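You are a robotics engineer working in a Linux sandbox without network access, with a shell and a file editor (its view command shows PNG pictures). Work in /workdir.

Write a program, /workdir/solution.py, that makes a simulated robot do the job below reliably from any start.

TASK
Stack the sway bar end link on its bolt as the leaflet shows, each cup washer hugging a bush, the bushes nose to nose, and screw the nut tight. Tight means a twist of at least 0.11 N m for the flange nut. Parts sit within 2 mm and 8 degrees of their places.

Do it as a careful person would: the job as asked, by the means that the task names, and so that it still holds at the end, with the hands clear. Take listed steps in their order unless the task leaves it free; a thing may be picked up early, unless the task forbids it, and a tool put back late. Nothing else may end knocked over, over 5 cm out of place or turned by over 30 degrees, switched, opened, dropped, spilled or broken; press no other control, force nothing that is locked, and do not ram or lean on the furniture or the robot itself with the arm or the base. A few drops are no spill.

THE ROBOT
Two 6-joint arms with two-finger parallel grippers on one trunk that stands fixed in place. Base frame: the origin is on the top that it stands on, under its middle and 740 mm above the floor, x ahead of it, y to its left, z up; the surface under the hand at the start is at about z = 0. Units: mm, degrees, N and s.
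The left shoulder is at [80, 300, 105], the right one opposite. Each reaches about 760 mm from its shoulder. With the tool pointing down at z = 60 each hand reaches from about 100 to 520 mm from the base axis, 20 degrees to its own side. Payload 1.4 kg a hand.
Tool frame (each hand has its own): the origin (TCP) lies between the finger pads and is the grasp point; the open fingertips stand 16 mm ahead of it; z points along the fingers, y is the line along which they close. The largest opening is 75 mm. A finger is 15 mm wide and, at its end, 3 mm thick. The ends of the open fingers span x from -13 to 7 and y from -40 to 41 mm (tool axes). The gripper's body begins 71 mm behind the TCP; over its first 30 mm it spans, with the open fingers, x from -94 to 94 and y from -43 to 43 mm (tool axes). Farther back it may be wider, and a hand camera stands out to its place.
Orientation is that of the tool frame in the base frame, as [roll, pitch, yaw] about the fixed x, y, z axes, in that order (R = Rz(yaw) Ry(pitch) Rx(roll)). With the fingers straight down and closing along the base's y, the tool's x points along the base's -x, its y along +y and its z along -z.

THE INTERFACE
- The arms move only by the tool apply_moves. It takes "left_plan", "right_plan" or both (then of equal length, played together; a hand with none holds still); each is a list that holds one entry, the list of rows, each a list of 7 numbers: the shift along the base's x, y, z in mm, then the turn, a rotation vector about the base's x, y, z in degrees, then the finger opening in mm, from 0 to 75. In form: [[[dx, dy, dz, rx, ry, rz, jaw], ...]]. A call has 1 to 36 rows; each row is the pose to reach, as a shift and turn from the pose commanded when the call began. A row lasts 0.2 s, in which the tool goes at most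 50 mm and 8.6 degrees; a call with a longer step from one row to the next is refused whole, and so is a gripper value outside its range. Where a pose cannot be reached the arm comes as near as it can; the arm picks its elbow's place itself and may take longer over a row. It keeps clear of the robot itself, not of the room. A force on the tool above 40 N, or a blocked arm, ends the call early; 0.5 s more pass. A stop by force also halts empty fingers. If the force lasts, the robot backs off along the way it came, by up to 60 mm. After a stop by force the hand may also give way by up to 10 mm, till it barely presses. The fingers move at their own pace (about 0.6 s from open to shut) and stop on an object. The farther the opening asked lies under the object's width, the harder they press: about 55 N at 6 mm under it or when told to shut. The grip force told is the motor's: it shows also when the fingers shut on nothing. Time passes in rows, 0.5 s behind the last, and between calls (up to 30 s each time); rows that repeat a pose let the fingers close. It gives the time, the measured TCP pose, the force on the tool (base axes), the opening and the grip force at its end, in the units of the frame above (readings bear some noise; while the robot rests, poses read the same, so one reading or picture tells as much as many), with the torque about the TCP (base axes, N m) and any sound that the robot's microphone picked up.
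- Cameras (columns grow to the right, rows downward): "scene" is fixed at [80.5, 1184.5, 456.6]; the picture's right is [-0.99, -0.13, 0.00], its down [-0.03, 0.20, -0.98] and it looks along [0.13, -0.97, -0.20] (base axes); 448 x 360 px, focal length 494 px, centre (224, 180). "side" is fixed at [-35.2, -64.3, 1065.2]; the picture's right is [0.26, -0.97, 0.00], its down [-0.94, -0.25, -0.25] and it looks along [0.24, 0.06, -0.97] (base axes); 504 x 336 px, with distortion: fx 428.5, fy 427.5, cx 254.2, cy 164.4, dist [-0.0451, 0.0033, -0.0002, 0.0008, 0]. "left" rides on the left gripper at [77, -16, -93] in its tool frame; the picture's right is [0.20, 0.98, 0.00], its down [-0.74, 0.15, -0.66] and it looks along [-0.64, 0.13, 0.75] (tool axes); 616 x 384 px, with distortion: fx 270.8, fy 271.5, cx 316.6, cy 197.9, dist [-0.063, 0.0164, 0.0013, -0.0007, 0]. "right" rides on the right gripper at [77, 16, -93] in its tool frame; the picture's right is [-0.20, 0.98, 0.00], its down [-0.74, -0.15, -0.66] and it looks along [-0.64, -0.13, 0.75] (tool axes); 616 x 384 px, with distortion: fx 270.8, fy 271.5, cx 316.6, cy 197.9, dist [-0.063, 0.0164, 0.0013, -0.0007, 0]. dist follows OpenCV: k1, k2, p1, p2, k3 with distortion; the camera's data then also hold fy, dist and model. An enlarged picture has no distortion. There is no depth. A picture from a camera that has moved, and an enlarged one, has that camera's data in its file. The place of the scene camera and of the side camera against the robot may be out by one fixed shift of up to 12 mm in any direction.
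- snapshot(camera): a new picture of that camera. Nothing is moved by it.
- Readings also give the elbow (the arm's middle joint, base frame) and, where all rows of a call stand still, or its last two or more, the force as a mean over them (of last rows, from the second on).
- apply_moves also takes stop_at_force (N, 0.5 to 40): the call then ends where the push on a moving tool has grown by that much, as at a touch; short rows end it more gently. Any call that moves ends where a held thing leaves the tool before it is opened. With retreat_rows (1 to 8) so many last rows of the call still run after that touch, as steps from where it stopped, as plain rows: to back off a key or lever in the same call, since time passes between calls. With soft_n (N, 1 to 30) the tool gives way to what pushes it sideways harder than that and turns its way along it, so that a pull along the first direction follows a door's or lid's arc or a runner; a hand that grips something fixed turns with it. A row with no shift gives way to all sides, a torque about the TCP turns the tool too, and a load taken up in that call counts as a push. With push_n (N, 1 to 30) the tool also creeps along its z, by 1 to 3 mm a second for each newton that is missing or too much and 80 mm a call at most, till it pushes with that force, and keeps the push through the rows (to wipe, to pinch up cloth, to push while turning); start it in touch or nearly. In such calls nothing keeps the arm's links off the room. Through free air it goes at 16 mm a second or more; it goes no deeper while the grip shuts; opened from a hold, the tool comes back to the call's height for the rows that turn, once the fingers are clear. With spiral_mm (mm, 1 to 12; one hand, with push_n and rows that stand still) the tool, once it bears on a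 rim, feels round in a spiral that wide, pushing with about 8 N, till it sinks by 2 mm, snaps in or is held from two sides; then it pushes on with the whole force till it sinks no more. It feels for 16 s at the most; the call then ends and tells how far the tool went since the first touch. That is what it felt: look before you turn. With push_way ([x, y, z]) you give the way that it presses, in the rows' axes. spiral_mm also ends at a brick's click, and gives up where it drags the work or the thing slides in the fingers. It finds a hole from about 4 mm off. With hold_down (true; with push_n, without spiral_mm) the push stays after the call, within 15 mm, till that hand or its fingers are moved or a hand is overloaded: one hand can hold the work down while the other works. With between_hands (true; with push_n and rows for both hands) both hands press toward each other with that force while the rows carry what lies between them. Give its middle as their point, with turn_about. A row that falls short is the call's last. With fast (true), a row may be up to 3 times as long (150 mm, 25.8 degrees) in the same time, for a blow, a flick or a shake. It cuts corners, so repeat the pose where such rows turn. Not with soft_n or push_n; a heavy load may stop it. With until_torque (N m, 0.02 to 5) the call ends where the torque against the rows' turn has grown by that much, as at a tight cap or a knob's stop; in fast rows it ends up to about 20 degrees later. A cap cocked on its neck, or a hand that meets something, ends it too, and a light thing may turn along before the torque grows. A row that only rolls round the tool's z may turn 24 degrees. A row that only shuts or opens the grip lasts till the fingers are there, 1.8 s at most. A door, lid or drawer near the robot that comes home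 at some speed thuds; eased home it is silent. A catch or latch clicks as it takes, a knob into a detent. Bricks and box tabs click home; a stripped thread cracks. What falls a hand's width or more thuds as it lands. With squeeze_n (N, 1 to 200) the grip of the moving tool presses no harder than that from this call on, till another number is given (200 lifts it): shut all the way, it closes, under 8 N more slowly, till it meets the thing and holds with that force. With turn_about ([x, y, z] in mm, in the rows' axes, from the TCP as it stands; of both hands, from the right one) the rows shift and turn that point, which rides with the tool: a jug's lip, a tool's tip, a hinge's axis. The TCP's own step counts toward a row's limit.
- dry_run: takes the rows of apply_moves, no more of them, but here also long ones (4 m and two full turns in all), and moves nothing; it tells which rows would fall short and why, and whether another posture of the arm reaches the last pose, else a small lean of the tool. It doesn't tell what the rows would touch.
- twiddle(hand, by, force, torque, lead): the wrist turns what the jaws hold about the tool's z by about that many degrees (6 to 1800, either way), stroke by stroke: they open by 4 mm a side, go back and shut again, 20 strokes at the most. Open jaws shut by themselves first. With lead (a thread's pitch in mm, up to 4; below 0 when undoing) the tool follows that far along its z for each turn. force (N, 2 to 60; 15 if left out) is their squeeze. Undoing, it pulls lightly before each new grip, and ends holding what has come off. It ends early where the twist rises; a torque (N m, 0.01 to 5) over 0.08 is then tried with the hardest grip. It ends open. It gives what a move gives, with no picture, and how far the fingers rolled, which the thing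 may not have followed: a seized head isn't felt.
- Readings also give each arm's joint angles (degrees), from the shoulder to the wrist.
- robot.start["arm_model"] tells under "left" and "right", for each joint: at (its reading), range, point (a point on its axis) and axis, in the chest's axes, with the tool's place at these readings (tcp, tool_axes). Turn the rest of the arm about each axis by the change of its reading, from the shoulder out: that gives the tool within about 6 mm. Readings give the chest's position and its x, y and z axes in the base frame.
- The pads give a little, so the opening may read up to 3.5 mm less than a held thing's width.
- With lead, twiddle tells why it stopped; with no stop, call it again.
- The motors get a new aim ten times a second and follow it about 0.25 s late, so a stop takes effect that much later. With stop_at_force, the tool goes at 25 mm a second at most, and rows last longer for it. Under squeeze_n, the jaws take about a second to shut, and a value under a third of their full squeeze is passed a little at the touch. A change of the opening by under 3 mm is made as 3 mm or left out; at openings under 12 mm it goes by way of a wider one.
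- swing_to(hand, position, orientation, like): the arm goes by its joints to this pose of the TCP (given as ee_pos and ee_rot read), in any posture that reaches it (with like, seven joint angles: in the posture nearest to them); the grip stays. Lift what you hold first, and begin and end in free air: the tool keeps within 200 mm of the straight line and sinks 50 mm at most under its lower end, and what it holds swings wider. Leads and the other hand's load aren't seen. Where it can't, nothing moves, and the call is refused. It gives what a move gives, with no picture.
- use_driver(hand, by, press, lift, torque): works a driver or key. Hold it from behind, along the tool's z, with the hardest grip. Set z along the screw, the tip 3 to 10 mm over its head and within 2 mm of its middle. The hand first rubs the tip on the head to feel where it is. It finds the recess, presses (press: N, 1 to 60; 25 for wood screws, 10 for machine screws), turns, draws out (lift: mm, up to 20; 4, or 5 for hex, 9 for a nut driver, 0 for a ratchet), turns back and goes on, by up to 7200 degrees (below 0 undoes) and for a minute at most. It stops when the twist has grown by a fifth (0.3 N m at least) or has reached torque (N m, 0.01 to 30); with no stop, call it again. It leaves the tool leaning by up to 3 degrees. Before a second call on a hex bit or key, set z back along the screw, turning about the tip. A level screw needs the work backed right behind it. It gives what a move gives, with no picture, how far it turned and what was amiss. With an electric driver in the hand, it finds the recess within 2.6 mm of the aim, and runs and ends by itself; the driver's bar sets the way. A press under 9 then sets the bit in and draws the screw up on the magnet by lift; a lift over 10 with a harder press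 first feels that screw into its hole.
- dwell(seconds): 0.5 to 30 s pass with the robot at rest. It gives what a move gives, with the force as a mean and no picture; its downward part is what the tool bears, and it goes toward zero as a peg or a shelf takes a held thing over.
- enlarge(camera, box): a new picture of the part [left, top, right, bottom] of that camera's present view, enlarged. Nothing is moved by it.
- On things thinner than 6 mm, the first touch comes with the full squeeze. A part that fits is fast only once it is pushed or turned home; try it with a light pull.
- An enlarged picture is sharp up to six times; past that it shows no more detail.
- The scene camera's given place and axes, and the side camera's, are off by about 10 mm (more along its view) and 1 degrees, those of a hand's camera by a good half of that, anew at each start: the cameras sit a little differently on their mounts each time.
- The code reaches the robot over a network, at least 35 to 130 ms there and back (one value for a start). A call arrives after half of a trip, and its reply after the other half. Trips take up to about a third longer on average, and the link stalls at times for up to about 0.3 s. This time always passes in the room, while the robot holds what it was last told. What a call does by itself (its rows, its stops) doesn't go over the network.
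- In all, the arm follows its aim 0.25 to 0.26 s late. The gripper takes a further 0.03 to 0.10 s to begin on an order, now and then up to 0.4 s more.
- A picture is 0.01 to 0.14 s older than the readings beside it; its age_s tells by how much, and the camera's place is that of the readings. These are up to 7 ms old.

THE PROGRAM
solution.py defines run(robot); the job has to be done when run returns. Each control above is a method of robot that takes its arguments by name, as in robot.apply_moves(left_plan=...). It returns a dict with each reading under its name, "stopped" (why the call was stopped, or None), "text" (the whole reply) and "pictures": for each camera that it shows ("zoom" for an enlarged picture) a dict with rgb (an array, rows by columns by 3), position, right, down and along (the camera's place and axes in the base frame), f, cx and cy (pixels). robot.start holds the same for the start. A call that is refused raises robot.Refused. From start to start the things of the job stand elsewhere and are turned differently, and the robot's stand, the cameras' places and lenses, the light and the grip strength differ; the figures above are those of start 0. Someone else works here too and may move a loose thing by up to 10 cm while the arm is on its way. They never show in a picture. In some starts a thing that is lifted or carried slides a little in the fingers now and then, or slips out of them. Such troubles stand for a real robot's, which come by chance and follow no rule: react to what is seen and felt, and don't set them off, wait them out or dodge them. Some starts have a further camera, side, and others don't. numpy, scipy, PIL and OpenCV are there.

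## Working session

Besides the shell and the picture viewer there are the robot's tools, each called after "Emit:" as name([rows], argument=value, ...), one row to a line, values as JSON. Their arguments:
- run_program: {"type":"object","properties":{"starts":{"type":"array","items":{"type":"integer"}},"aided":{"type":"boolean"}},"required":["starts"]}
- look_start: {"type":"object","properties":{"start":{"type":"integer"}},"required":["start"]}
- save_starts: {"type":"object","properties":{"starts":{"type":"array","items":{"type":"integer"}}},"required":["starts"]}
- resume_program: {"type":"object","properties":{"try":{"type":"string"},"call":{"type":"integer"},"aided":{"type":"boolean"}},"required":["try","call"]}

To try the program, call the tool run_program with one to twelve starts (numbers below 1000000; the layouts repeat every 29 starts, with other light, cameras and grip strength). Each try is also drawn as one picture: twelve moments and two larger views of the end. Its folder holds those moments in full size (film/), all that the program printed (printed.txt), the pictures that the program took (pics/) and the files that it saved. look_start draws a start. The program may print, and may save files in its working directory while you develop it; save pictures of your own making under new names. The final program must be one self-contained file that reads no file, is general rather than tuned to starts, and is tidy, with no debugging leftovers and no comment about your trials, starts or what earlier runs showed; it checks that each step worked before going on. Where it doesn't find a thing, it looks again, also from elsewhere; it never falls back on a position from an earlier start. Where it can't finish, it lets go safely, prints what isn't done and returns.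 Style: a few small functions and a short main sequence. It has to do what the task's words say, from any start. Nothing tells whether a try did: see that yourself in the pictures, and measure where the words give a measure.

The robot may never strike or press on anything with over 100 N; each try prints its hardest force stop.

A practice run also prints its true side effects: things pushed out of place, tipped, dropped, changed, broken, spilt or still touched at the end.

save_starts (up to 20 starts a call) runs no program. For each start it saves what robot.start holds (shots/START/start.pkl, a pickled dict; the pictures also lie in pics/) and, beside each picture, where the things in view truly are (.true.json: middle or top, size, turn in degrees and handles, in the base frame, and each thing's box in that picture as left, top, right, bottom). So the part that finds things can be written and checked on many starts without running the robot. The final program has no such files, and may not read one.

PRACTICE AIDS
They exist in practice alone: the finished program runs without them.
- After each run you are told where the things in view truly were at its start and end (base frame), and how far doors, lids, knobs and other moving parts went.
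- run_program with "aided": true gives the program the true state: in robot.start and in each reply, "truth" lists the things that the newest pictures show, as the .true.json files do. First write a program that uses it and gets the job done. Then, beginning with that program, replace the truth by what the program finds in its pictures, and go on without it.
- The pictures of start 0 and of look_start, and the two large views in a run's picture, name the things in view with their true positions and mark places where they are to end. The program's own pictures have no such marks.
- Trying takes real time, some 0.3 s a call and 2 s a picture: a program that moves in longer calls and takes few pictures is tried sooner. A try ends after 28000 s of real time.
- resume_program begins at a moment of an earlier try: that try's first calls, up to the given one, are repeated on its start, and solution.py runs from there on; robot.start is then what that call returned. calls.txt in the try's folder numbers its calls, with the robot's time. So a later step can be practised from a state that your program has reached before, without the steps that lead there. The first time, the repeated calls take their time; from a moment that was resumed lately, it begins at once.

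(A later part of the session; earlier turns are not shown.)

```bash
cd /workdir; cat src/c_fit.py src/d_calib.py
```

```text
# ---------------------------------------------------------------- the parts' shapes, and fitting them to pictures

class Shape:
    """A ring-shaped part, from its section as (radius, height) points; the hexed points form a hexagon."""

    def __init__(self, section, hexed=(), sides=48):
        self.section = section = np.array(section, float)
        self.radius, self.half = section.max(0)
        self.seats = np.sort(section[section[:, 0] < 7, 1])[[0, -1]]
        around = np.arange(sides) * 2 * np.pi / sides
        r = np.repeat(section[:, :1], sides, 1)
        r[list(hexed)] /= np.cos((around + np.pi / 6) % (np.pi / 3) - np.pi / 6)
        corner = np.stack([r * np.cos(around), r * np.sin(around), np.repeat(section[:, 1:], sides, 1)], -1)
        beside, above = np.roll(corner, -1, 1), np.roll(corner, -1, 0)
        face = unit(np.cross(np.roll(beside, -1, 0) - corner, above - beside))
        edges = np.concatenate([np.stack([corner, beside, face, np.roll(face, 1, 0)], 2),
                                np.stack([corner, above, face, np.roll(face, 1, 1)], 2)]).reshape(-1, 4, 3)
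        pieces = np.maximum(1, np.round(norm(edges[:, 1] - edges[:, 0], axis=1) / 1.5)).astype(int)
        share = np.concatenate([(np.arange(n) + .5) / n for n in pieces])[:, None]
        edges = np.repeat(edges, pieces, 0)
        self.points = edges[:, 0] * (1 - share) + edges[:, 1] * share
        self.steps = (edges[:, 1] - edges[:, 0]) / np.repeat(pieces, pieces)[:, None]
        self.faces = edges[:, 2:]
        self.sharp = angle(edges[:, 2], edges[:, 3]) > 28
        solid = cv2.fillPoly(np.zeros((600, 200), np.uint8), [np.round(section * 10 + [0, 300]).astype(np.int32)], 1)
        self.solid = cv2.erode(solid, np.ones((3, 3)))

    def outline(self, view, centre, R):
        """Points on the edges that the view shows, their pixels, and the edges' steps in pixels."""
        sight = unit((view.eye - centre) @ R - self.points)
        front = np.einsum('nkj,nj->nk', self.faces, sight) > 0
        i = np.flatnonzero((front[:, 0] != front[:, 1]) | self.sharp & front[:, 0])
        way = self.points[i, None] + sight[i, None] * np.arange(.7, 30, .9)[:, None]
        rows = np.clip(way[..., 2] * 10 + 300.5, 0, 599).astype(int)
        i = i[~self.solid[rows, np.minimum(np.hypot(way[..., 0], way[..., 1]) * 10 + .5, 199).astype(int)].any(1)]
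        points = centre + self.points[i] @ R.T
        pixels = view.project(points)
        return points, pixels, view.project(points + self.steps[i] @ R.T) - pixels

    def depth(self, R):
        """How far the part reaches below its centre."""
        return -(self.points @ R[2]).min()


# Height runs toward a washer's cup, a bush's nose and the nut's hexagon.
WASHER = Shape([(6, -3), (13.05, -3), (16.65, 3), (14.85, 3), (12.7, -.4), (6, -.4)])
BUSH = Shape([(5.15, -8.3), (6.4, -9.5), (11.4, -9.5), (13.35, -5.3), (13.85, 0), (14, 5.3), (13.05, 6.6),
              (8.1, 6.6), (7.85, 9.5), (6.4, 9.5), (5.15, 8.2)])
TUBE = Shape([(5.45, -21.6), (6.3, -22.5), (8.05, -22.5), (8.05, 22.5), (6.3, 22.5), (5.45, 21.6)])
NUT = Shape([(5.15, -5.4), (5.7, -6), (11.1, -6), (11.1, -4.5), (8.5, -3.1), (8.5, 5.45), (7.95, 6), (5.7, 6),
             (5.15, 5.45)], hexed=(4, 5, 6))
BOLT_END = Shape([(.1, -6), (4.8, -6), (4.8, 3), (4, 3.8), (4, 6), (.1, 6)])
KINDS = {'washer': WASHER, 'blue bush': BUSH, 'yellow bush': BUSH, 'tube': TUBE, 'nut': NUT}
METAL = ('tube', 'nut')
COARSE, FINE = (1.4, 1., .8, .6, .5, .4, .3, .3, .3), (.6, .4, .3, .3)


def edge_field(view):
    """At half size: how clear an edge each pixel lies on, and its doubled direction."""
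    if not hasattr(view, 'field'):
        colours = cv2.resize(view.colours, None, fx=.5, fy=.5, interpolation=cv2.INTER_AREA)
        x, y = cv2.Sobel(colours, -1, 1, 0, scale=.25), cv2.Sobel(colours, -1, 0, 1, scale=.25)
        power = (x * x + y * y).sum(2)
        view.grain = max(.02, 1.8 * np.sqrt(np.median(power)))
        field = np.dstack([(x * x - y * y).sum(2), 2 * (x * y).sum(2)]) / (power + 2 * view.grain ** 2)[..., None]
        view.field = cv2.GaussianBlur(field.astype(np.float32), (0, 0), 1)
    return view.field


def slide(view, shape, centre, R, span):
    """Shift the shape across the view, by up to span, to where its outline matches best."""
    _, pixels, steps = shape.outline(view, centre, R)
    length, (x, y) = norm(steps, axis=1) / view.scale(centre), unit(steps).T
    cells = np.round(pixels / 2 - .25).astype(int)
    low, size, span = cells.min(0), np.ptp(cells, axis=0) + 1, int(span * view.scale(centre) / 2)
    if size.max() > 500:
        return 0, centre, R
    stamp = np.zeros((size[1], size[0], 2), np.float32)
    np.add.at(stamp, tuple((cells - low).T[::-1]), length[:, None] * np.c_[y * y - x * x, -2 * x * y])
    field = cv2.warpAffine(edge_field(view), np.c_[np.eye(2), span - low], tuple(size + 2 * span))
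    _, match, _, at = cv2.minMaxLoc(cv2.matchTemplate(field, stamp, cv2.TM_CCORR))
    ray = view.ray(view.project(centre) + 2 * (np.array(at) - span))
    return match / np.sqrt(length.sum()), view.eye + ray * norm(centre - view.eye), R


def nearest_edges(view, pixels, across, reach):
    """How far across the outline the picture's edges lie, and how clear they are (0 to 1)."""
    edge_field(view)
    offsets = np.arange(-np.ceil(reach * 2) - 2, np.ceil(reach * 2) + 2.1, .5)
    along = (across[:, ::-1] * [1, -1])[:, None, None] * np.linspace(-3, 3, 4)[:, None]
    colours = sample(view.colours, (pixels[:, None] + offsets[:, None] * across[:, None])[:, :, None] + along).mean(2)
    rise, offsets = norm(colours[:, 4:] - colours[:, :-4], axis=2), offsets[2:-2]
    peaks = (rise[:, 1:-1] >= rise[:, 2:]) & (rise[:, 1:-1] > rise[:, :-2])
    k, i = (peaks * np.sqrt(rise[:, 1:-1]) * np.exp(-.5 * (offsets[1:-1] / reach) ** 2)).argmax(1), np.arange(len(rise))
    before, top, after = rise[i, k], rise[i, k + 1], rise[i, k + 2]
    fine = .25 * np.clip((before - after) / np.minimum(before - 2 * top + after, -1e-6), -1, 1)
    return offsets[k + 1] + fine, peaks[i, k] * top ** 2 / (top ** 2 + view.grain ** 2)


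def refine(view, shape, centre, R, reaches=COARSE, stiff=(0, .03), hidden=None):
    """Pull the shape onto the picture's edges; stiff holds back its distance and its turn.

    Returns a score, the share of its outline that was found, and its pose.
    """
    start, start_R, scale, ray = centre, R, view.scale(centre), unit(centre - view.eye)
    spring = np.diag(np.repeat([.1, stiff[1]], 3) ** 2)
    spring[:3, :3] += np.outer(ray, ray) * stiff[0] ** 2
    for reach in np.maximum(1.2, np.array(reaches) * scale):
        points, pixels, steps = shape.outline(view, centre, R)
        shown = view.inside(pixels)
        if hidden:
            shown &= sight_gap(view.eye, points, *hidden) > 0
        if shown.sum() < 25:
            return -np.inf, 0, centre, R
        points, pixels, steps = points[shown], pixels[shown], steps[shown]
        across, length = unit(steps[:, ::-1] * [1, -1]), norm(steps, axis=1) / scale
        offsets, clear = nearest_edges(view, pixels, across, reach)
        axes = np.broadcast_to(np.eye(3)[:, None], (3, len(points), 3))
        moves = np.concatenate([axes, np.radians(np.cross(axes, points - centre))])
        J = ((view.project(points + .01 * moves) - pixels) * across).sum(2) * 100 / scale
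        weighted = J * length * clear / (1 + (2 * offsets / reach) ** 2)
        step = np.linalg.solve(weighted @ J.T + spring,
                               weighted @ offsets / scale + spring @ np.r_[start - centre, turn_of(start_R @ R.T)])
        centre, R = centre + step[:3], turn(step[3:]) @ R
    found = length * clear * np.exp(-1.1 * (offsets / reach) ** 2)
    shares = linalg.eigvalsh(across.T * found @ across, across.T * length @ across + np.eye(2))
    share = np.sqrt(abs(shares.prod()))
    return (share - .3) * length.sum(), share, centre, R


def sight_gap(eye, points, balls, radii):
    """By how much the lines of sight from the eye to the points miss the balls."""
    ray, balls = (points - eye)[..., None, :], balls - eye[..., None, :]
    share = np.clip((balls * ray).sum(-1) / (ray * ray).sum(-1), 0, 1)
    return (norm(balls - share[..., None] * ray, axis=-1) - radii).min(-1)


def climb(view, shape, best):
    """Tip a slid shape this way and that while it matches better."""
    for size in (10, 5):
        for _ in range(3):
            tips = np.vstack([np.eye(3), -np.eye(3)]) if shape is NUT else [[1, 0, 0], [0, 1, 0], [-1, 0, 0], [0, -1, 0]]
            better = max((slide(view, shape, best[1], best[2] @ tip, 3) for tip in turn(size * np.array(tips))), key=first)
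            if better[0] <= best[0]:
                break
            best = better
    return best


def first(items):
    return items[0]


def attitudes(shape):
    """The ways in which a part may stand, lean or lie."""
    rings = {WASHER: ((20, 5), (160, 5)), BUSH: ((28, 7), (86, 16), (152, 7)), TUBE: ((90, 24), (75, 20)),
             NUT: ((22, 6), (42, 9), (75, 12), (105, 12), (150, 7))}[shape]
    return [turn([0, 0, 360 * k / n]) @ turn([0, tilt, 0]) @ turn([0, 0, spin])
            for tilt, n in ((0, 1), (180, 1)) + rings for k in range(n) for spin in ((0, 20, 40) if shape is NUT else (0,))]


def tints(colours):
    """How far colours are past the limits for blue and for golden."""
    return -colours[..., 2] - .15, colours[..., 2] - .8 * colours[..., 1] - .17


def coloured_as(view, kind, points):
    """The share of the points that have the colour of this kind of part."""
    colours = sample(view.colours, view.project(points))
    blue, golden = tints(colours)
    return np.mean(blue > 0 if kind == 'blue bush' else np.abs(colours[:, 2]) < .15 if kind in METAL else golden > 0)


class Part:
    def __init__(self, kind, centre, R, share=1):
        self.kind, self.shape, self.centre, self.R, self.share = kind, KINDS[kind], centre, R, share

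    def gap(self, points):
        radius = self.shape.radius
        return Block(self.centre, self.R, [radius, radius, self.shape.half], radius).gap(points)

    def end(self, way):
        """The middle of the end that is the lower one if the axis, times way, points up."""
        return self.centre - way * self.shape.half * self.R[:, 2]

    def body(self):
        return self.centre + .9 * self.shape.points[norm(self.shape.points[:, :2], axis=1) > 7.5] @ self.R.T


def recognise(view, spot, kinds, span, support, hidden=None):
    """The part that shows best near the spot, or None. support tells between which heights a part may rest."""
    def rested(centre, R, shape):
        ray, height = centre - view.eye, np.clip(centre[2] - shape.depth(R), *support(centre, shape)) + shape.depth(R)
        return view.eye + ray * (height - view.eye[2]) / ray[2]

    fits = []
    for kind in kinds:
        shape = KINDS[kind]
        if coloured_as(view, kind, spot + np.mgrid[-span:span:15j, -span:span:15j, 0:1].reshape(3, -1).T) < .04:
            continue
        tries = [slide(view, shape, rested(spot, R, shape), R, span) for R in attitudes(shape)]
        tries.sort(key=lambda fit: -fit[0] * (1.15 if abs(fit[2][2, 2]) > .99 else 1))
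        for match, centre, R in tries[:4]:
            if abs(R[2, 2]) < .99:
                match, centre, R = climb(view, shape, (match, centre, R))
            centre, R = refine(view, shape, rested(centre, R, shape), R, hidden=hidden)[2:]
            score, share, centre, R = refine(view, shape, rested(centre, R, shape), R, FINE, (5, .03), hidden)
            part = Part(kind, centre, R, share)
            if share > .45 and coloured_as(view, kind, part.body()) > .55:
                fits.append((score * min(1, span / norm(centre - spot)) ** .5, part))
    return max(fits, key=first)[1] if fits else None



def bolt_tip(view, tip):
    """The bolt's tip as the view shows it, at the distance at which it was expected."""
    _, centre, R = slide(view, BOLT_END, tip - BOLT_END.half * UP, np.eye(3), 6)
    return refine(view, BOLT_END, centre, R, FINE, (50, 50))[2] + BOLT_END.half * UP


# ---------------------------------------------------------------- learning the arms' errors from their pictures

FINGERTIPS = np.array([[5, -39.3, 16], [5, 39.3, 16]])


def matches(views):
    """Spots that two views both show: the views' numbers and the two lines of sight, in the cameras' axes."""
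    sift, marks, found = cv2.SIFT_create(nfeatures=700, contrastThreshold=.02), [], []
    for i, view in enumerate(views):
        keys, looks = sift.detectAndCompute(cv2.cvtColor(view.rgb, cv2.COLOR_RGB2GRAY), None)
        if len(keys) < 15:
            continue
        pixels = np.array([key.pt for key in keys]) - .25
        for j, other_pixels, other_looks in marks:
            alike = cv2.BFMatcher().knnMatch(looks, other_looks, k=2)
            k, m = np.array([(a.queryIdx, a.trainIdx) for a, b in alike if a.distance < .75 * b.distance], int).reshape(-1, 2).T
            a, b = view.ray(pixels[k]), views[j].ray(other_pixels[m])
            good = np.abs((unit(np.cross(views[j].eye - view.eye, a)) * b).sum(1)) < .2
            good &= norm(pixels[k] - other_pixels[m], axis=1) > 3
            if good.sum() < 15:
                continue
            a, b = a[good] @ view.R, b[good] @ views[j].R
            good = cv2.findEssentialMat(a[:, :2] / a[:, 2:], b[:, :2] / b[:, 2:], np.eye(3), cv2.RANSAC, .99, .003, 200)[1]
            if good is not None and good.sum() >= 13:
                found += [(i, j, a[n], b[n]) for n in np.flatnonzero(good)]
        marks.append((i, pixels, looks))
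    if len(found) < 200:
        raise Trouble('the cameras show too little to find their bearings')
    return [np.array(column) for column in zip(*found)]


def fingertips(arm, views):
    """The lines of sight to the open fingers' tips, in the camera's axes."""
    view = copy.copy(views[0])
    view.eye, view.R = arm.mount
    grey = cv2.resize(np.median([v.colours[..., 0] for v in views], 0), None, fx=4, fy=4, interpolation=cv2.INTER_CUBIC)
    pixels, tips = (np.dstack(np.mgrid[:grey.shape[0], :grey.shape[1]][::-1]) - 1.5) / 4, []
    for tip in FINGERTIPS:
        near = norm(pixels - view.project(tip), axis=2) < 55
        dark = pixels[near & (grey < np.log(np.exp(np.percentile(grey[near], [2, 70])).mean()))]
        ahead = dark @ unit(view.project(tip) - view.project(tip - [5, -tip[1] / 12, 10]))
        tips.append(dark[ahead > ahead.max() - .8].mean(0))
    return view.ray(np.array(tips)) @ view.R


def calibrate(arms, views):
    """Correct the arms so that the lines of sight to each spot meet. Returns the spots."""
    i, j, a, b = matches(views)
    weight = (1 + np.bincount(i * 100 + j)[i * 100 + j] / 30) ** -.5
    own = [[view for view in views if view.arm is arm] for arm in arms]
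    tips = [fingertips(arm, its) for arm, its in zip(arms, own)]

    def misses(errors):
        off = []
        for arm, its, rays, error in zip(arms, own, tips, errors.reshape(2, -1)):
            arm.correct(error)
            motors = np.array([view.motors for view in its])
            for view, eye, R in zip(its, *arm.eye(motors + arm.sag(motors))):
                view.eye, view.R = eye, R
            off.append(np.cross(rays @ arm.camera[1].T, FINGERTIPS - arm.camera[0]))
        eyes, Rs = np.array([view.eye for view in views]), np.array([view.R for view in views])
        rays, base = np.array([apply(Rs[i], a), apply(Rs[j], b)]), eyes[j] - eyes[i]
        normals = np.cross(unit(base), rays)
        gap = 271 * (normals[0] * rays[1]).sum(1) / np.sqrt((normals ** 2).sum((0, 2)) + 1e-4)
        return np.r_[gap, np.ravel(off)], eyes[i], base, rays

    usual, spring = np.tile(USUAL_ERROR, 2), np.tile(ERROR_SPREAD, 2) ** -2.
    errors = usual
    for scale in (20, 10, 5, 2, 1, .7, .5, .4, .3, .3):
        miss = misses(errors)[0]
        J = np.array([misses(errors + step)[0] - miss for step in .01 * np.eye(len(errors))]) * 100
        weighted = J * np.r_[weight, np.full(12, 2)] ** 2 / (scale ** 2 + miss ** 2)
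        errors = errors - np.linalg.solve(weighted @ J.T + np.diag(spring), weighted @ miss + spring * (errors - usual))
    miss, eyes, base, rays = misses(errors)
    note('calibrated', len(i), np.median(np.abs(miss)), miss[-12:], '\n', errors.reshape(2, -1))  # D
    normal = np.cross(*rays)
    good = (np.abs(miss[:-12]) < .6) & (norm(normal, axis=1) > .1)
    return (eyes + rays[0] * ((np.cross(base, rays[1]) * normal).sum(1) / (normal ** 2).sum(1))[:, None])[good]
```

```bash
cd /workdir; cat src/e_room.py src/f_bench.py
```

```text
# ---------------------------------------------------------------- what stands on the table

def past(a, b):
    """The distance from a corner's region, given those from its two sides; negative inside."""
    return np.hypot(np.maximum(a, 0), np.maximum(b, 0)) + np.minimum(np.maximum(a, b), 0)


class Block:
    """A box whose upright edges are rounded."""

    def __init__(self, centre, R, half, rounding=0):
        self.centre, self.R, self.half, self.rounding = np.array(centre, float), R, np.array(half, float), rounding

    def gap(self, points):
        out = np.abs((points - self.centre) @ self.R) - self.half
        return past(past(out[..., 0] + self.rounding, out[..., 1] + self.rounding) - self.rounding, out[..., 2])


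def post(foot, radius, top):
    return Block([foot[0], foot[1], 0], np.eye(3), [radius, radius, top], radius)


def find_leaflet(spots):
    """The slab under the sloping plane that most spots lie on."""
    spots = spots[(spots[:, 2] > 40) & (spots[:, 2] < 300) & (norm(spots, axis=1) < 1100)]
    a, b, c = np.random.default_rng(0).choice(spots, (3, 100))
    normals = unit(np.cross(b - a, c - a) + 1e-6)
    spots = spots[max(np.abs(normals @ spots.T - (normals * a).sum(1)[:, None]) < 4, key=np.sum)]
    normal = np.linalg.svd(spots - spots.mean(0), full_matrices=False)[2][2]
    normal *= np.sign(normal[2])
    level = unit(np.cross(UP, normal))
    R = np.c_[level, np.cross(normal, level), normal]
    centre = R @ np.percentile(spots @ R, [.3, 99.7], axis=0).mean(0) - 15 * normal
    return Block(centre + R[:, 1] * (120 - centre[2]) / R[2, 1], R, [225, 165, 18])


GRID = np.dstack(np.mgrid[70:600:2, -680:680:2, 0:1].astype(float)[..., 0])


def table_map(views, height):
    """What most views show on a level plane: three colours, how corner-like and how hole-like each place is."""
    layers, points = [], GRID + height * UP
    for view in views:
        pixels = view.project(points)
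        shown = view.inside(pixels) & (unit(view.eye - points)[..., 2] > .55) & (sample(view.arm.mask, pixels) == 0)
        colours = sample(view.colours, pixels)
        x, y = np.gradient(colours[..., 0])
        xx, xy, yy = [cv2.GaussianBlur(v, (0, 0), 3) for v in (x * x, x * y, y * y)]
        corner = 8 * np.sqrt(np.maximum(xx + yy - np.hypot(xx - yy, 2 * xy), 0))
        soft = cv2.GaussianBlur(colours[..., 0], (0, 0), 1.7)
        xx, xy, yy = [cv2.Sobel(soft, -1, *order, scale=2.5) for order in ((2, 0), (1, 1), (0, 2))]
        layers.append(np.where(shown[..., None], np.dstack([colours, corner, xx + yy - np.hypot(xx - yy, 2 * xy)]), np.nan))
    layers = np.sort(layers, 0)
    count = np.isfinite(layers[..., :1]).sum(0, keepdims=True)
    middle = np.take_along_axis(layers, count // 2, 0) + np.take_along_axis(layers, np.maximum(count - 1, 0) // 2, 0)
    return np.where(count > 1, middle / 2, 0)[0]


def balance(arm, views):
    """Learn where the open fingers hide the view, and the table's colour in this camera."""
    grey = np.percentile([view.colours[..., 0] for view in views], 70, axis=0)
    arm.mask = cv2.dilate((grey < np.median(grey) - .3).astype(np.uint8), np.ones((9, 9)))
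    table = table_map(views, 0)[:170, :, :3]
    arm.tint = np.median(table[table[..., 0] > 0], 0)
    for view in views:
        view.colours -= arm.tint


def find_slab(likeness, size, top):
    """The rectangle of this size that a map of likeness shows best, or None. It is wiped off the map."""
    around, fits = np.dstack(np.mgrid[-116:117:2, -116:117:2, 0:1].astype(float)[..., 0]), []
    for R in turn(np.arange(0, 180, 2.)[:, None] * UP):
        out = (np.abs(around @ R)[..., :2] - np.array(size) / 2).max(2)
        stamp = np.clip(-out, -1, 1) * (out < 8) * np.where(out > -8, 2.5, 1)
        _, match, _, at = cv2.minMaxLoc(cv2.filter2D(likeness, -1, stamp.astype(np.float32)))
        fits.append((match, GRID[at[::-1]], R))
    match, centre, R = max(fits, key=first)
    slab = Block(centre, R, [size[0] / 2, size[1] / 2, top])
    likeness[slab.gap(GRID) < 0] = 0
    return slab if match > size[0] * size[1] / 12 else None


def peaks(cue, least):
    rows, columns = np.nonzero((cue == ndimage.maximum_filter(cue, 11)) & (cue > least))
    order = np.argsort(-cue[rows, columns])
    return list(zip(rows[order], columns[order]))


# ---------------------------------------------------------------- moving among the things, and finding them

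SURVEY = np.array([
    [30, -15, 85, 75, 80, 90], [20, -20, 100, 70, 75, 110], [15, 0, 90, 65, 45, 110], [-15, -25, 100, 82, 75, 110],
    [50, -20, 90, 70, 115, 35], [40, -15, 110, 25, 135, -50], [5, -25, 100, 80, 120, -65], [10, -30, 105, 80, 135, -100],
    [20, -10, 95, 70, 135, -110], [60, -20, 95, 80, 115, -110], [10, 25, 35, 65, 50, -110], [0, -20, 110, 30, 40, -90],
    [-15, -25, 105, 60, 65, -25], [25, -25, 90, 80, 70, -25]], float)
ROAMING = np.array([[-60, -40, 15, -40, 30, -110], [100, 60, 130, 84, 150, 110]], float)
BOLT_HEIGHT, HEAD_HEIGHT = 188., 45.
TABLE = Block([0, 0, -500], np.eye(3), [2000, 2000, 500])


class Bench:
    """The arms and all that is known to stand around them."""

    def __init__(self, robot):
        self.arms = left, right = [Arm(robot, side) for side in ('left', 'right')]
        left.other, right.other = right, left
        self.random = np.random.default_rng(0)
        self.fixed = [TABLE, post([0, 0], 35, 1000)] + [post(arm.chain.points[0], 45, 70) for arm in self.arms]
        self.slabs, self.pegs, self.walls, self.parts, self.stack = [], [], [], [], []

    def blocks(self):
        return self.fixed + self.slabs + self.pegs + self.walls + self.parts + self.stack + [self.bolt]

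    def gap(self, arm, q, jaw=None, skip=(), others=()):
        """How far the arm keeps from everything in each posture; others are postures of the other arm."""
        balls, radii = arm.balls(q, jaw)
        if arm.held:
            (p, R), shape = arm.chain.pose(q), arm.held.shape
            balls = np.concatenate([(p + R @ arm.held.centre)[..., None, :], balls], -2)
            radii = np.r_[np.hypot(shape.radius, shape.half), radii]
        gaps = np.min([block.gap(balls) for block in self.blocks() if block not in skip], 0)
        for other in others:
            centres, sizes = arm.other.balls(other)
            gaps = np.minimum(gaps, (distance.cdist(balls.reshape(-1, 3), centres) - sizes - 30).min(1).reshape(gaps.shape))
        return (gaps - radii).min(-1)

    def route(self, arm, goal):
        """Postures that lead to the goal by free straight ways, found by growing a tree from either end."""
        def headroom(q):
            p = arm.chain.pose(q)[0]
            return p, np.minimum(self.gap(arm, q, others=[arm.other.q]), p[..., 2] - 65)

        def clear(a, b):
            p, gaps = headroom(np.linspace(a, b, int(np.abs(b - a).max() / 3) + 2))
            wanted = np.min([gap + .2 * norm(p - place, axis=1) for place, gap in ends], 0)
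            return (gaps > np.minimum(wanted, 22) - 3).all()

        def nearest(tree, q):
            return min(tree, key=lambda branch: norm(branch[-1] - q))

        ends, trees = [headroom(arm.goal), headroom(goal)], ([[arm.goal]], [[goal]])
        if clear(arm.goal, goal):
            return [arm.goal, goal]
        for n in range(1500):
            tree, other = trees[n % 2], trees[1 - n % 2]
            aim = np.clip(self.random.normal((arm.goal + goal + HOME) / 3, 10 + n / 20), *arm.chain.limits)
            branch = nearest(tree, aim)
            q = branch[-1] + (aim - branch[-1]) * min(1, self.random.uniform(5, 40) / norm(aim - branch[-1]))
            if clear(branch[-1], q):
                tree.append(branch + [q])
                if clear(q, nearest(other, q)[-1]):
                    path = (tree[-1] + nearest(other, q)[::-1])[::-1 if n % 2 else 1]
                    short = [0]
                    while short[-1] < len(path) - 1:
                        i = short[-1]
                        short.append(next((j for j in range(len(path) - 1, i + 1, -1) if clear(path[i], path[j])), i + 1))
                    return [path[i] for i in short]
        raise Trouble(f'no free way for the {arm.side} arm')

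    def travel(self, arm, goal):
        for _ in range(4):
            path = self.route(arm, goal)
            rows = 36 // (len(path) - 1)
            if arm.reaches(np.vstack([np.linspace(a, b, min(rows, 12) + 1)[1:] for a, b in zip(path, path[1:])])):
                note('travel', arm.side, goal, len(path) - 2)  # D
                if all(arm.glide(q) for q in path[1:]):
                    return
            note('out of reach', path)  # D
        raise Trouble(f'the {arm.side} arm could not get where it was to go')

    def choose(self, arm, cost, others=()):
        """A free posture of low cost, and that cost. The present one is preferred."""
        q = np.vstack([self.random.uniform(*ROAMING, (6000, 6)), self.random.normal(arm.goal, 15, (500, 6))])
        for spread in (10, 4, 0):
            q = np.vstack([arm.goal, np.clip(q, *ROAMING)])
            away = np.abs(q - arm.goal).max(1)
            costs = cost(q, False) + away / 100 + .5 * (away > 0)
            best = np.argsort(costs)[:250]
            q = q[best]
            gaps = self.gap(arm, q, others=[arm.other.q, *others])
            costs = cost(q, True) + away[best] / 100 + .5 * (away[best] > 0) + np.maximum(0, 35 - gaps) / 3
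            q = q[np.argsort(costs)[:15]]
            if spread:
                q = np.vstack([q, self.random.normal(np.repeat(q, 80, 0), spread)])
        return q[0], costs.min()

    def sight(self, arm, q, point, slopes, thorough, others=()):
        """How badly the camera would show the point, which is best seen downward within these slopes."""
        eye, R = arm.eye(q)
        ray = point - eye
        x, far = apply(inverse(R), ray), norm(ray, axis=1)
        slope = np.degrees(np.arcsin(-ray[:, 2] / far))
        pixels = x[:, :2] / np.maximum(x[:, 2:], 1) * arm.lens['f'] + [arm.lens['cx'], arm.lens['cy']]
        cost = np.maximum(0, np.abs(slope - np.mean(slopes)) - np.ptp(slopes) / 2) / 6 + np.abs(far - 220) / 130
        cost += np.maximum(0, np.abs(pixels - np.array(arm.mask.shape[::-1]) / 2) - [220, 135]).sum(1) / 25
        cost += 4 * sample(cv2.dilate(arm.mask, np.ones((41, 41))), pixels) + 4 * (far < 160)
        if thorough:
            line = point - unit(ray)[:, None] * np.linspace(28, far, 30).T[..., None]
            gaps = np.min([block.gap(line) for block in self.blocks() if block is not TABLE], (0, 2))
            cost += np.maximum(0, 12 - gaps) / 4
            for other in others:
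                cost += np.maximum(0, 12 - sight_gap(eye, point, *arm.other.balls(other))) / 4
        return cost

    def look(self, point, slopes=(42, 62), span=130):
        """An enlarged picture of the point, by the empty hand that can best show it."""
        choices = [(arm, *self.choose(arm, lambda q, thorough: self.sight(arm, q, point, slopes, thorough, [arm.other.q])))
                   for arm in self.arms if not arm.held]
        arm, q, cost = min(choices, key=lambda choice: choice[2])
        note('look', point, arm.side, cost)  # D
        if np.abs(q - arm.goal).max() > 0:
            self.travel(arm, q)
        return arm.picture(point, span)

    def floor(self, point):
        return max([slab.half[2] for slab in self.slabs if slab.gap(point * [1, 1, 0]) < 0], default=0)

    def support(self, centre, shape):
        """The lowest and the highest level on which a part may rest there."""
        gaps = [(slab.gap(centre * [1, 1, 0]), slab.half[2]) for slab in self.slabs]
        top = max([height for gap, height in gaps if gap < 15], default=0)
        if top and shape is WASHER:
            return 0, top + 14
        return self.floor(centre) - 3, top + 3

    def survey(self):
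        """Look all over the table, learn the arms' errors from that, and find the things."""
        for arm in self.arms:
            arm.glide(np.r_[arm.goal[0], -15, 90, 82, arm.goal[4:]], OPEN)
            arm.glide(HOME)
        views = []
        for arm in self.arms:
            views += [arm.picture() for q in SURVEY if arm.glide(q)]
            arm.glide(HOME)
        self.leaflet = find_leaflet(calibrate(self.arms, views))
        for arm in self.arms:
            arm.goal = arm.chain.solve(*arm.chain.pose(arm.goal), arm.goal)[0]
            balance(arm, [view for view in views if view.arm is arm])
        self.fixed.append(self.leaflet)
        self.map_out(views)

    def map_out(self, views):
        """Find the boards, the bolt's plate and, looking closer at each likely spot, the parts."""
        maps = {height: table_map(views, height) for height in (10, 23, 45, 55)}
        aside = (GRID - self.leaflet.centre) @ self.leaflet.R
        free = ((aside[..., 2] > 28) | (np.abs(aside[..., 0]) > 230)) & (GRID[..., 0] > 104)
        for arm in self.arms:
            free &= norm((GRID - arm.chain.points[0])[..., :2], axis=2) > 85
        if not self.slabs:
            self.plate = find_slab(np.clip(-maps[10][..., 0] / .6, 0, 1) * free, (112, 70), 8)
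            if not self.plate:
                raise Trouble("the bolt's plate was not found")
            self.tip, self.top = self.plate.centre + BOLT_HEIGHT * UP, HEAD_HEIGHT
            self.bolt = post(self.tip, 6, BOLT_HEIGHT)
            self.fixed.append(Block(self.plate.centre, self.plate.R, [23, 23, 46]))
        free &= (np.abs(GRID[..., 1] - self.tip[1]) < 560) & (norm(GRID - self.plate.centre, axis=2) > 24)
        wood = np.clip(maps[10][..., 2] / .25, 0, 1) * free
        self.slabs = [slab for slab in (self.plate, find_slab(wood, (180, 116), 12), find_slab(wood, (180, 116), 12)) if slab]
        self.pegs += [post(board.centre + board.R @ peg, 4, 21) for board in self.slabs[1:]
                      for peg in ([0, 28, 0], [0, -28, 0], [60, 0, 0], [-60, 0, 0])]
        colour = cv2.GaussianBlur(np.clip(np.maximum(*tints(maps[23])) * 10, 0, 1), (0, 0), 4.5) * free
        coloured = [GRID[at] + 20 * UP for at in peaks(colour, .15)]
        metal = np.array([maps[10][..., 3], maps[23][..., 3], maps[45][..., 4], maps[55][..., 4]])
        screws = np.array([[44, 23, 0], [44, -23, 0], [-44, 23, 0], [-44, -23, 0]]) @ self.plate.R.T + self.plate.centre
        for spot, radius in [(spot, 22) for spot in coloured] + [(screw, 12) for screw in screws]:
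            free &= norm((GRID - spot)[..., :2], axis=2) > radius
        metal = [GRID[at] + [8, 18, 23, 35][metal[:, at[0], at[1]].argmax()] * UP for at in peaks(metal.max(0) * free, .3)]
        ys = [spot[1] for spot in coloured + metal[:2]]
        self.walls = [Block([0, side * (1000 + max(450, max(side * y for y in ys) + 170)), 0], np.eye(3), [2000, 1000, 2000])
                      for side in (-1, 1)]
        note('map', self.tip, [b.centre for b in self.slabs], len(coloured), len(metal))  # D
        self.parts = []
        for spots, kinds in ((coloured[:12], ('washer', 'blue bush', 'yellow bush')), (metal[:20], METAL)):
            for spot in spots:
                wanted = [kind for kind in kinds if self.lacks(kind)]
                if wanted and all(part.gap(spot) > 3 for part in self.parts):
                    view = self.look(spot)
                    part = recognise(view, spot, wanted, 26 if kinds is METAL else 14, self.support)
                    keep('find', view, part, spot=spot)  # D
                    if part and all(other.gap(part.centre) > 5 for other in self.parts + [self.leaflet]):
                        self.parts.append(part)

    def lacks(self, kind):
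        known = [part for part in self.parts + self.stack if part.kind == kind and part.share > .6]
        return len(known) < sum(kind == wanted for wanted, _ in ORDER)
```

```bash
cd /workdir; for s in 10 6 13; do echo "=== $s"; grep -n "align\|entered\|carried\|released\|seat\|TROUBLE\|gripped\|plan" runs/016_start$s/log.txt | tail -32 | cut -c1-230; done
```

```text
=== 10
38:[95 25] plan washer 1 left -0.74 [284.2  116.94  28.89] [ 48.76   3.57 120.51  49.27 117.74  79.1 ] 47.3 -54.9 30.0
43:[102 26] gripped 33.1 51.9 [-1.03 -0.03 -1.  ] [-0.7, -0.9, 0.1]
50:[113 26] align [ 1.02 -0.28] 0.41 [ 0.98  0.28  0.84  0.7  -0.41 -0.1 ] [-0.88  0.54  6.57] [ 0.71 -0.3   6.6 ] [ 0.85 -0.42 -1.39]
51:[113 26] aligned [-0.95  0.22 -1.36]
52:[114 26] entered [-0.98  0.9  -0.68] [0.4, -1.6, 1.6]
53:[115 26] carried [-0.43  0.53 -1.05] [0.1, -1.6, 0.3] [0.03, 0.0, 0.03]
54:[116 26] released None ['clock: 197.5', "left joints allow a turn about the tool's z of: [120.0, -120.0]"]
57:[121 27] seat washer [294.49 -28.74  46.38] [-0.01  0.05  1.  ] 0.45
58:[121 27] seat [-0.02  1.15 -1.62]
62:[124 28] plan blue bush 1 right -0.24 [ 202.62 -159.19    9.24] [ 57.38  -7.62 135.42  56.23 117.38 100.19] 42 48.75 30.0
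67:[134 28] gripped 26.9 52.0 [ 0.67 -1.71 -1.  ] [-0.1, -0.6, -0.2]
73:[143 28] align [ 1.19 -0.42] 0.14 [ 0.06 -0.38 -0.34  1.77  0.7   0.64] [-1.24  0.53  9.35] [0.63 1.49 7.86] [ 0.59  1.38 -0.09]
74:[145 28] aligned [ 0.27  0.22 -0.91]
75:[146 28] entered [-1.3  -1.73  2.79] [0.6, 0.5, 0.8]
76:[147 28] carried [-1.73 -1.36  0.85] [1.2, 0.3, 1.3] [-0.05, 0.0, 0.01]
77:[148 28] released None ['clock: 256.1', "right joints allow a turn about the tool's z of: [120.0, -120.0]"]
80:[152 29] seat blue bush [295.81 -28.57  55.99] [ 0.02 -0.02  1.  ] 0.6
81:[152 29] seat [ 0.46  0.85 -1.11]
85:[155 30] plan blue bush -1 right 0.34 [ 260.58 -355.97   20.97] [-29.1  -13.15 137.41  49.45  60.6  -78.1 ] 42 48.7 30.0
90:[162 30] gripped 27.1 52.2 [-1.21 -0.29 -1.12] [-0.9, -0.5, 0.3]
97:[173 30] align [0.24 1.16] 0.36 [-0.05 -0.48 -0.66  1.66  0.82 -0.26] [-0.17 -1.31  8.01] [ 0.58 -0.9   6.99] [ 0.54 -0.89 -0.97]
98:[174 30] aligned [-0.2  -0.27 -1.51]
99:[175 30] entered [0.31 0.23 5.64] [0.4, 1.2, 2.7]
100:[175 30] TROUBLE the blue bush did not go onto the bolt
=== 6
142:[226 34] align [ 0.05 -0.2 ] 1.44 [ 0.07  1.03  0.88 -0.69 -0.88  0.58] [-0.64  0.88  6.08] [0.71 1.8  6.66] [ 0.46  1.72 -1.  ]
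143:[227 34] aligned [-0.38 -0.27  0.36]
144:[228 34] entered [-0.77 -1.69  1.19] [0.4, -0.2, 1.2]
145:[229 34] carried [-0.44 -1.18 19.37] [0.1, -0.4, 5.7] [-0.2, 0.34, 0.0]
146:[230 34] released None ['clock: 409.7', "right joints allow a turn about the tool's z of: [120.0, -120.0]"]
149:[234 35] seat tube [302.06 -34.25 110.3 ] [ 0.01 -0.01  1.  ] 0.59
150:[234 35] seat [-0.48  0.16 -0.4 ]
154:[237 35] plan washer 1 left -0.23 [238.06 264.28  29.04] [ 27.7  -17.55 139.18  60.82 121.98  93.23] 47.3 -54.1 30.0
159:[245 36] gripped 32.9 51.1 [-0.01  0.9  -0.67] [0.3, -0.5, 0.5]
165:[254 36] align [-1.92  2.56] 0.31 [ 0.66  0.75 -0.13  0.6   0.08  1.78] [ 2.43 -2.09  7.18] [ 1.19 -0.35  7.88] [ 1.41 -0.53 -0.23]
168:[257 36] align [-0.6  0.7] 0.16 [-0.32 -0.2  -0.13  0.38  0.25  1.61] [ 0.16 -1.11  7.74] [-1.16  0.58  8.13] [ 0.03 -1.29  0.17]
169:[257 36] aligned [ 0.62 -0.67  0.13]
170:[258 36] entered [-0.4   0.84 -1.26] [2.1, -1.0, 0.6]
171:[259 36] carried [-0.55  0.55 -0.14] [2.0, -1.7, 1.2] [0.0, 0.04, -0.01]
172:[260 36] released None ['clock: 461.4', "left joints allow a turn about the tool's z of: [120.0, -120.0]"]
175:[264 37] seat washer [302.   -33.68 134.7 ] [-0.    0.01  1.  ] 0.61
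176:[264 37] seat [-0.91  0.67 -1.5 ]
179:[265 38] plan yellow bush 1 left -0.55 [337.58  68.93  10.21] [ 44.32   9.89 120.46  25.72 108.92  32.72] 42 -54.05 30.0
184:[275 38] gripped 27.4 50.7 [ 1.45 -0.53 -0.67] [-0.3, 0.5, 0.3]
190:[284 39] align [-1.9   0.92] 0.14 [ 0.16  0.37 -0.22  0.01  0.77  1.91] [ 2.1  -0.73  9.3 ] [ 1.91 -0.41  8.88] [ 1.87 -0.37  0.89]
191:[285 39] aligned [ 0.17 -0.68  2.29]
192:[286 39] entered [-0.51  0.42 -1.35] [1.4, -2.0, 0.9]
193:[287 39] carried [-0.19  0.49 -1.32] [0.8, -0.5, 1.7] [-0.02, 0.02, 0.0]
194:[288 39] released None ['clock: 508.5', "left joints allow a turn about the tool's z of: [120.0, -120.0]"]
197:[292 39] seat yellow bush [301.72 -33.38 143.52] [ 0.01 -0.01  1.  ] 0.63
198:[292 39] seat [-1.14  0.64 -1.78]
202:[295 40] plan yellow bush -1 right -0.31 [ 338.23 -279.16   22.31] [ -3.69  -4.97 132.39  34.6   64.63 -50.18] 42 47.89 30.0
207:[302 40] gripped 27.4 50.3 [0.04 0.96 1.43] [-0.8, 0.2, 1.3]
213:[311 41] align [ 0.69 -0.3 ] 0.1 [ 1.04 -0.42  0.8   0.91 -2.73  7.18] [-1.83  2.    0.04] [0.96 0.4  7.57] [ 0.82  0.31 -0.3 ]
214:[311 41] aligned [-0.67  0.33 -0.41]
215:[312 41] entered [-0.99 -0.13  8.03] [0.7, 0.0, 4.2]
216:[312 41] TROUBLE the yellow bush did not go onto the bolt
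=== 13
85:[141 37] plan washer 1 left -0.78 [356.38 217.95  28.56] [ 24.31  -2.12 126.87  34.23 114.7   54.19] 47.3 -55.35 30.0
90:[149 37] gripped 31.6 59.1 [-0.37  0.06  0.48] [-1.2, 0.0, 0.8]
97:[161 37] align [-1.08  3.  ] 0.79 [ 0.66  1.21 -0.76 -0.39  0.25  0.18] [ 2.08 -1.15  4.28] [0.   0.08 4.88] [ 0.34 -0.32 -3.2 ]
100:[164 37] align [-1.68  1.07] 0.41 [ 0.08  0.63 -0.7  -0.21  0.11 -0.02] [ 2.24 -0.04 10.44] [ 0.5   0.93 10.62] [ 1.52 -1.16  2.68]
101:[165 37] aligned [-0.66  0.5  -0.03]
102:[166 37] entered [ 0.32 -0.15 -1.56] [1.4, -1.6, 1.3]
103:[167 37] carried [-0.49 -0.04 -1.28] [-0.2, -1.5, 0.8] [0.05, 0.02, 0.01]
104:[168 37] released None ['clock: 258.9', "left joints allow a turn about the tool's z of: [120.0, -120.0]"]
107:[172 38] seat washer [299.78 -31.4   46.94] [ 0. -0.  1.] 0.71
108:[172 38] seat [-0.42 -0.5  -1.06]
112:[175 39] plan blue bush 1 right -0.51 [397.8  -85.94   8.93] [ 31.11  17.08 112.66  23.25  89.79   3.45] 42 46.97 30.0
117:[183 39] gripped 26.9 58.9 [ 0.9  -0.09 -0.04] [-1.3, -1.3, 0.4]
123:[192 40] align [2.16 2.72] 0.51 [ 1.3   1.98  3.51  2.01 -0.75  5.45] [-3.82 -0.93  0.77] [ 0.04 -0.02  6.36] [ 0.14  0.08 -1.58]
126:[195 40] align [ 1.05 -0.39] 0.24 [-0.24  0.57  0.24  1.75 -1.02  5.51] [-2.58  2.03  1.5 ] [1.09 2.81 7.04] [-0.94  0.7  -0.91]
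127:[196 40] aligned [-0.65 -0.17 -0.03]
128:[197 40] entered [-0.28  0.21  7.43] [0.0, -0.4, 4.0]
129:[197 40] TROUBLE the blue bush did not go onto the bolt
```

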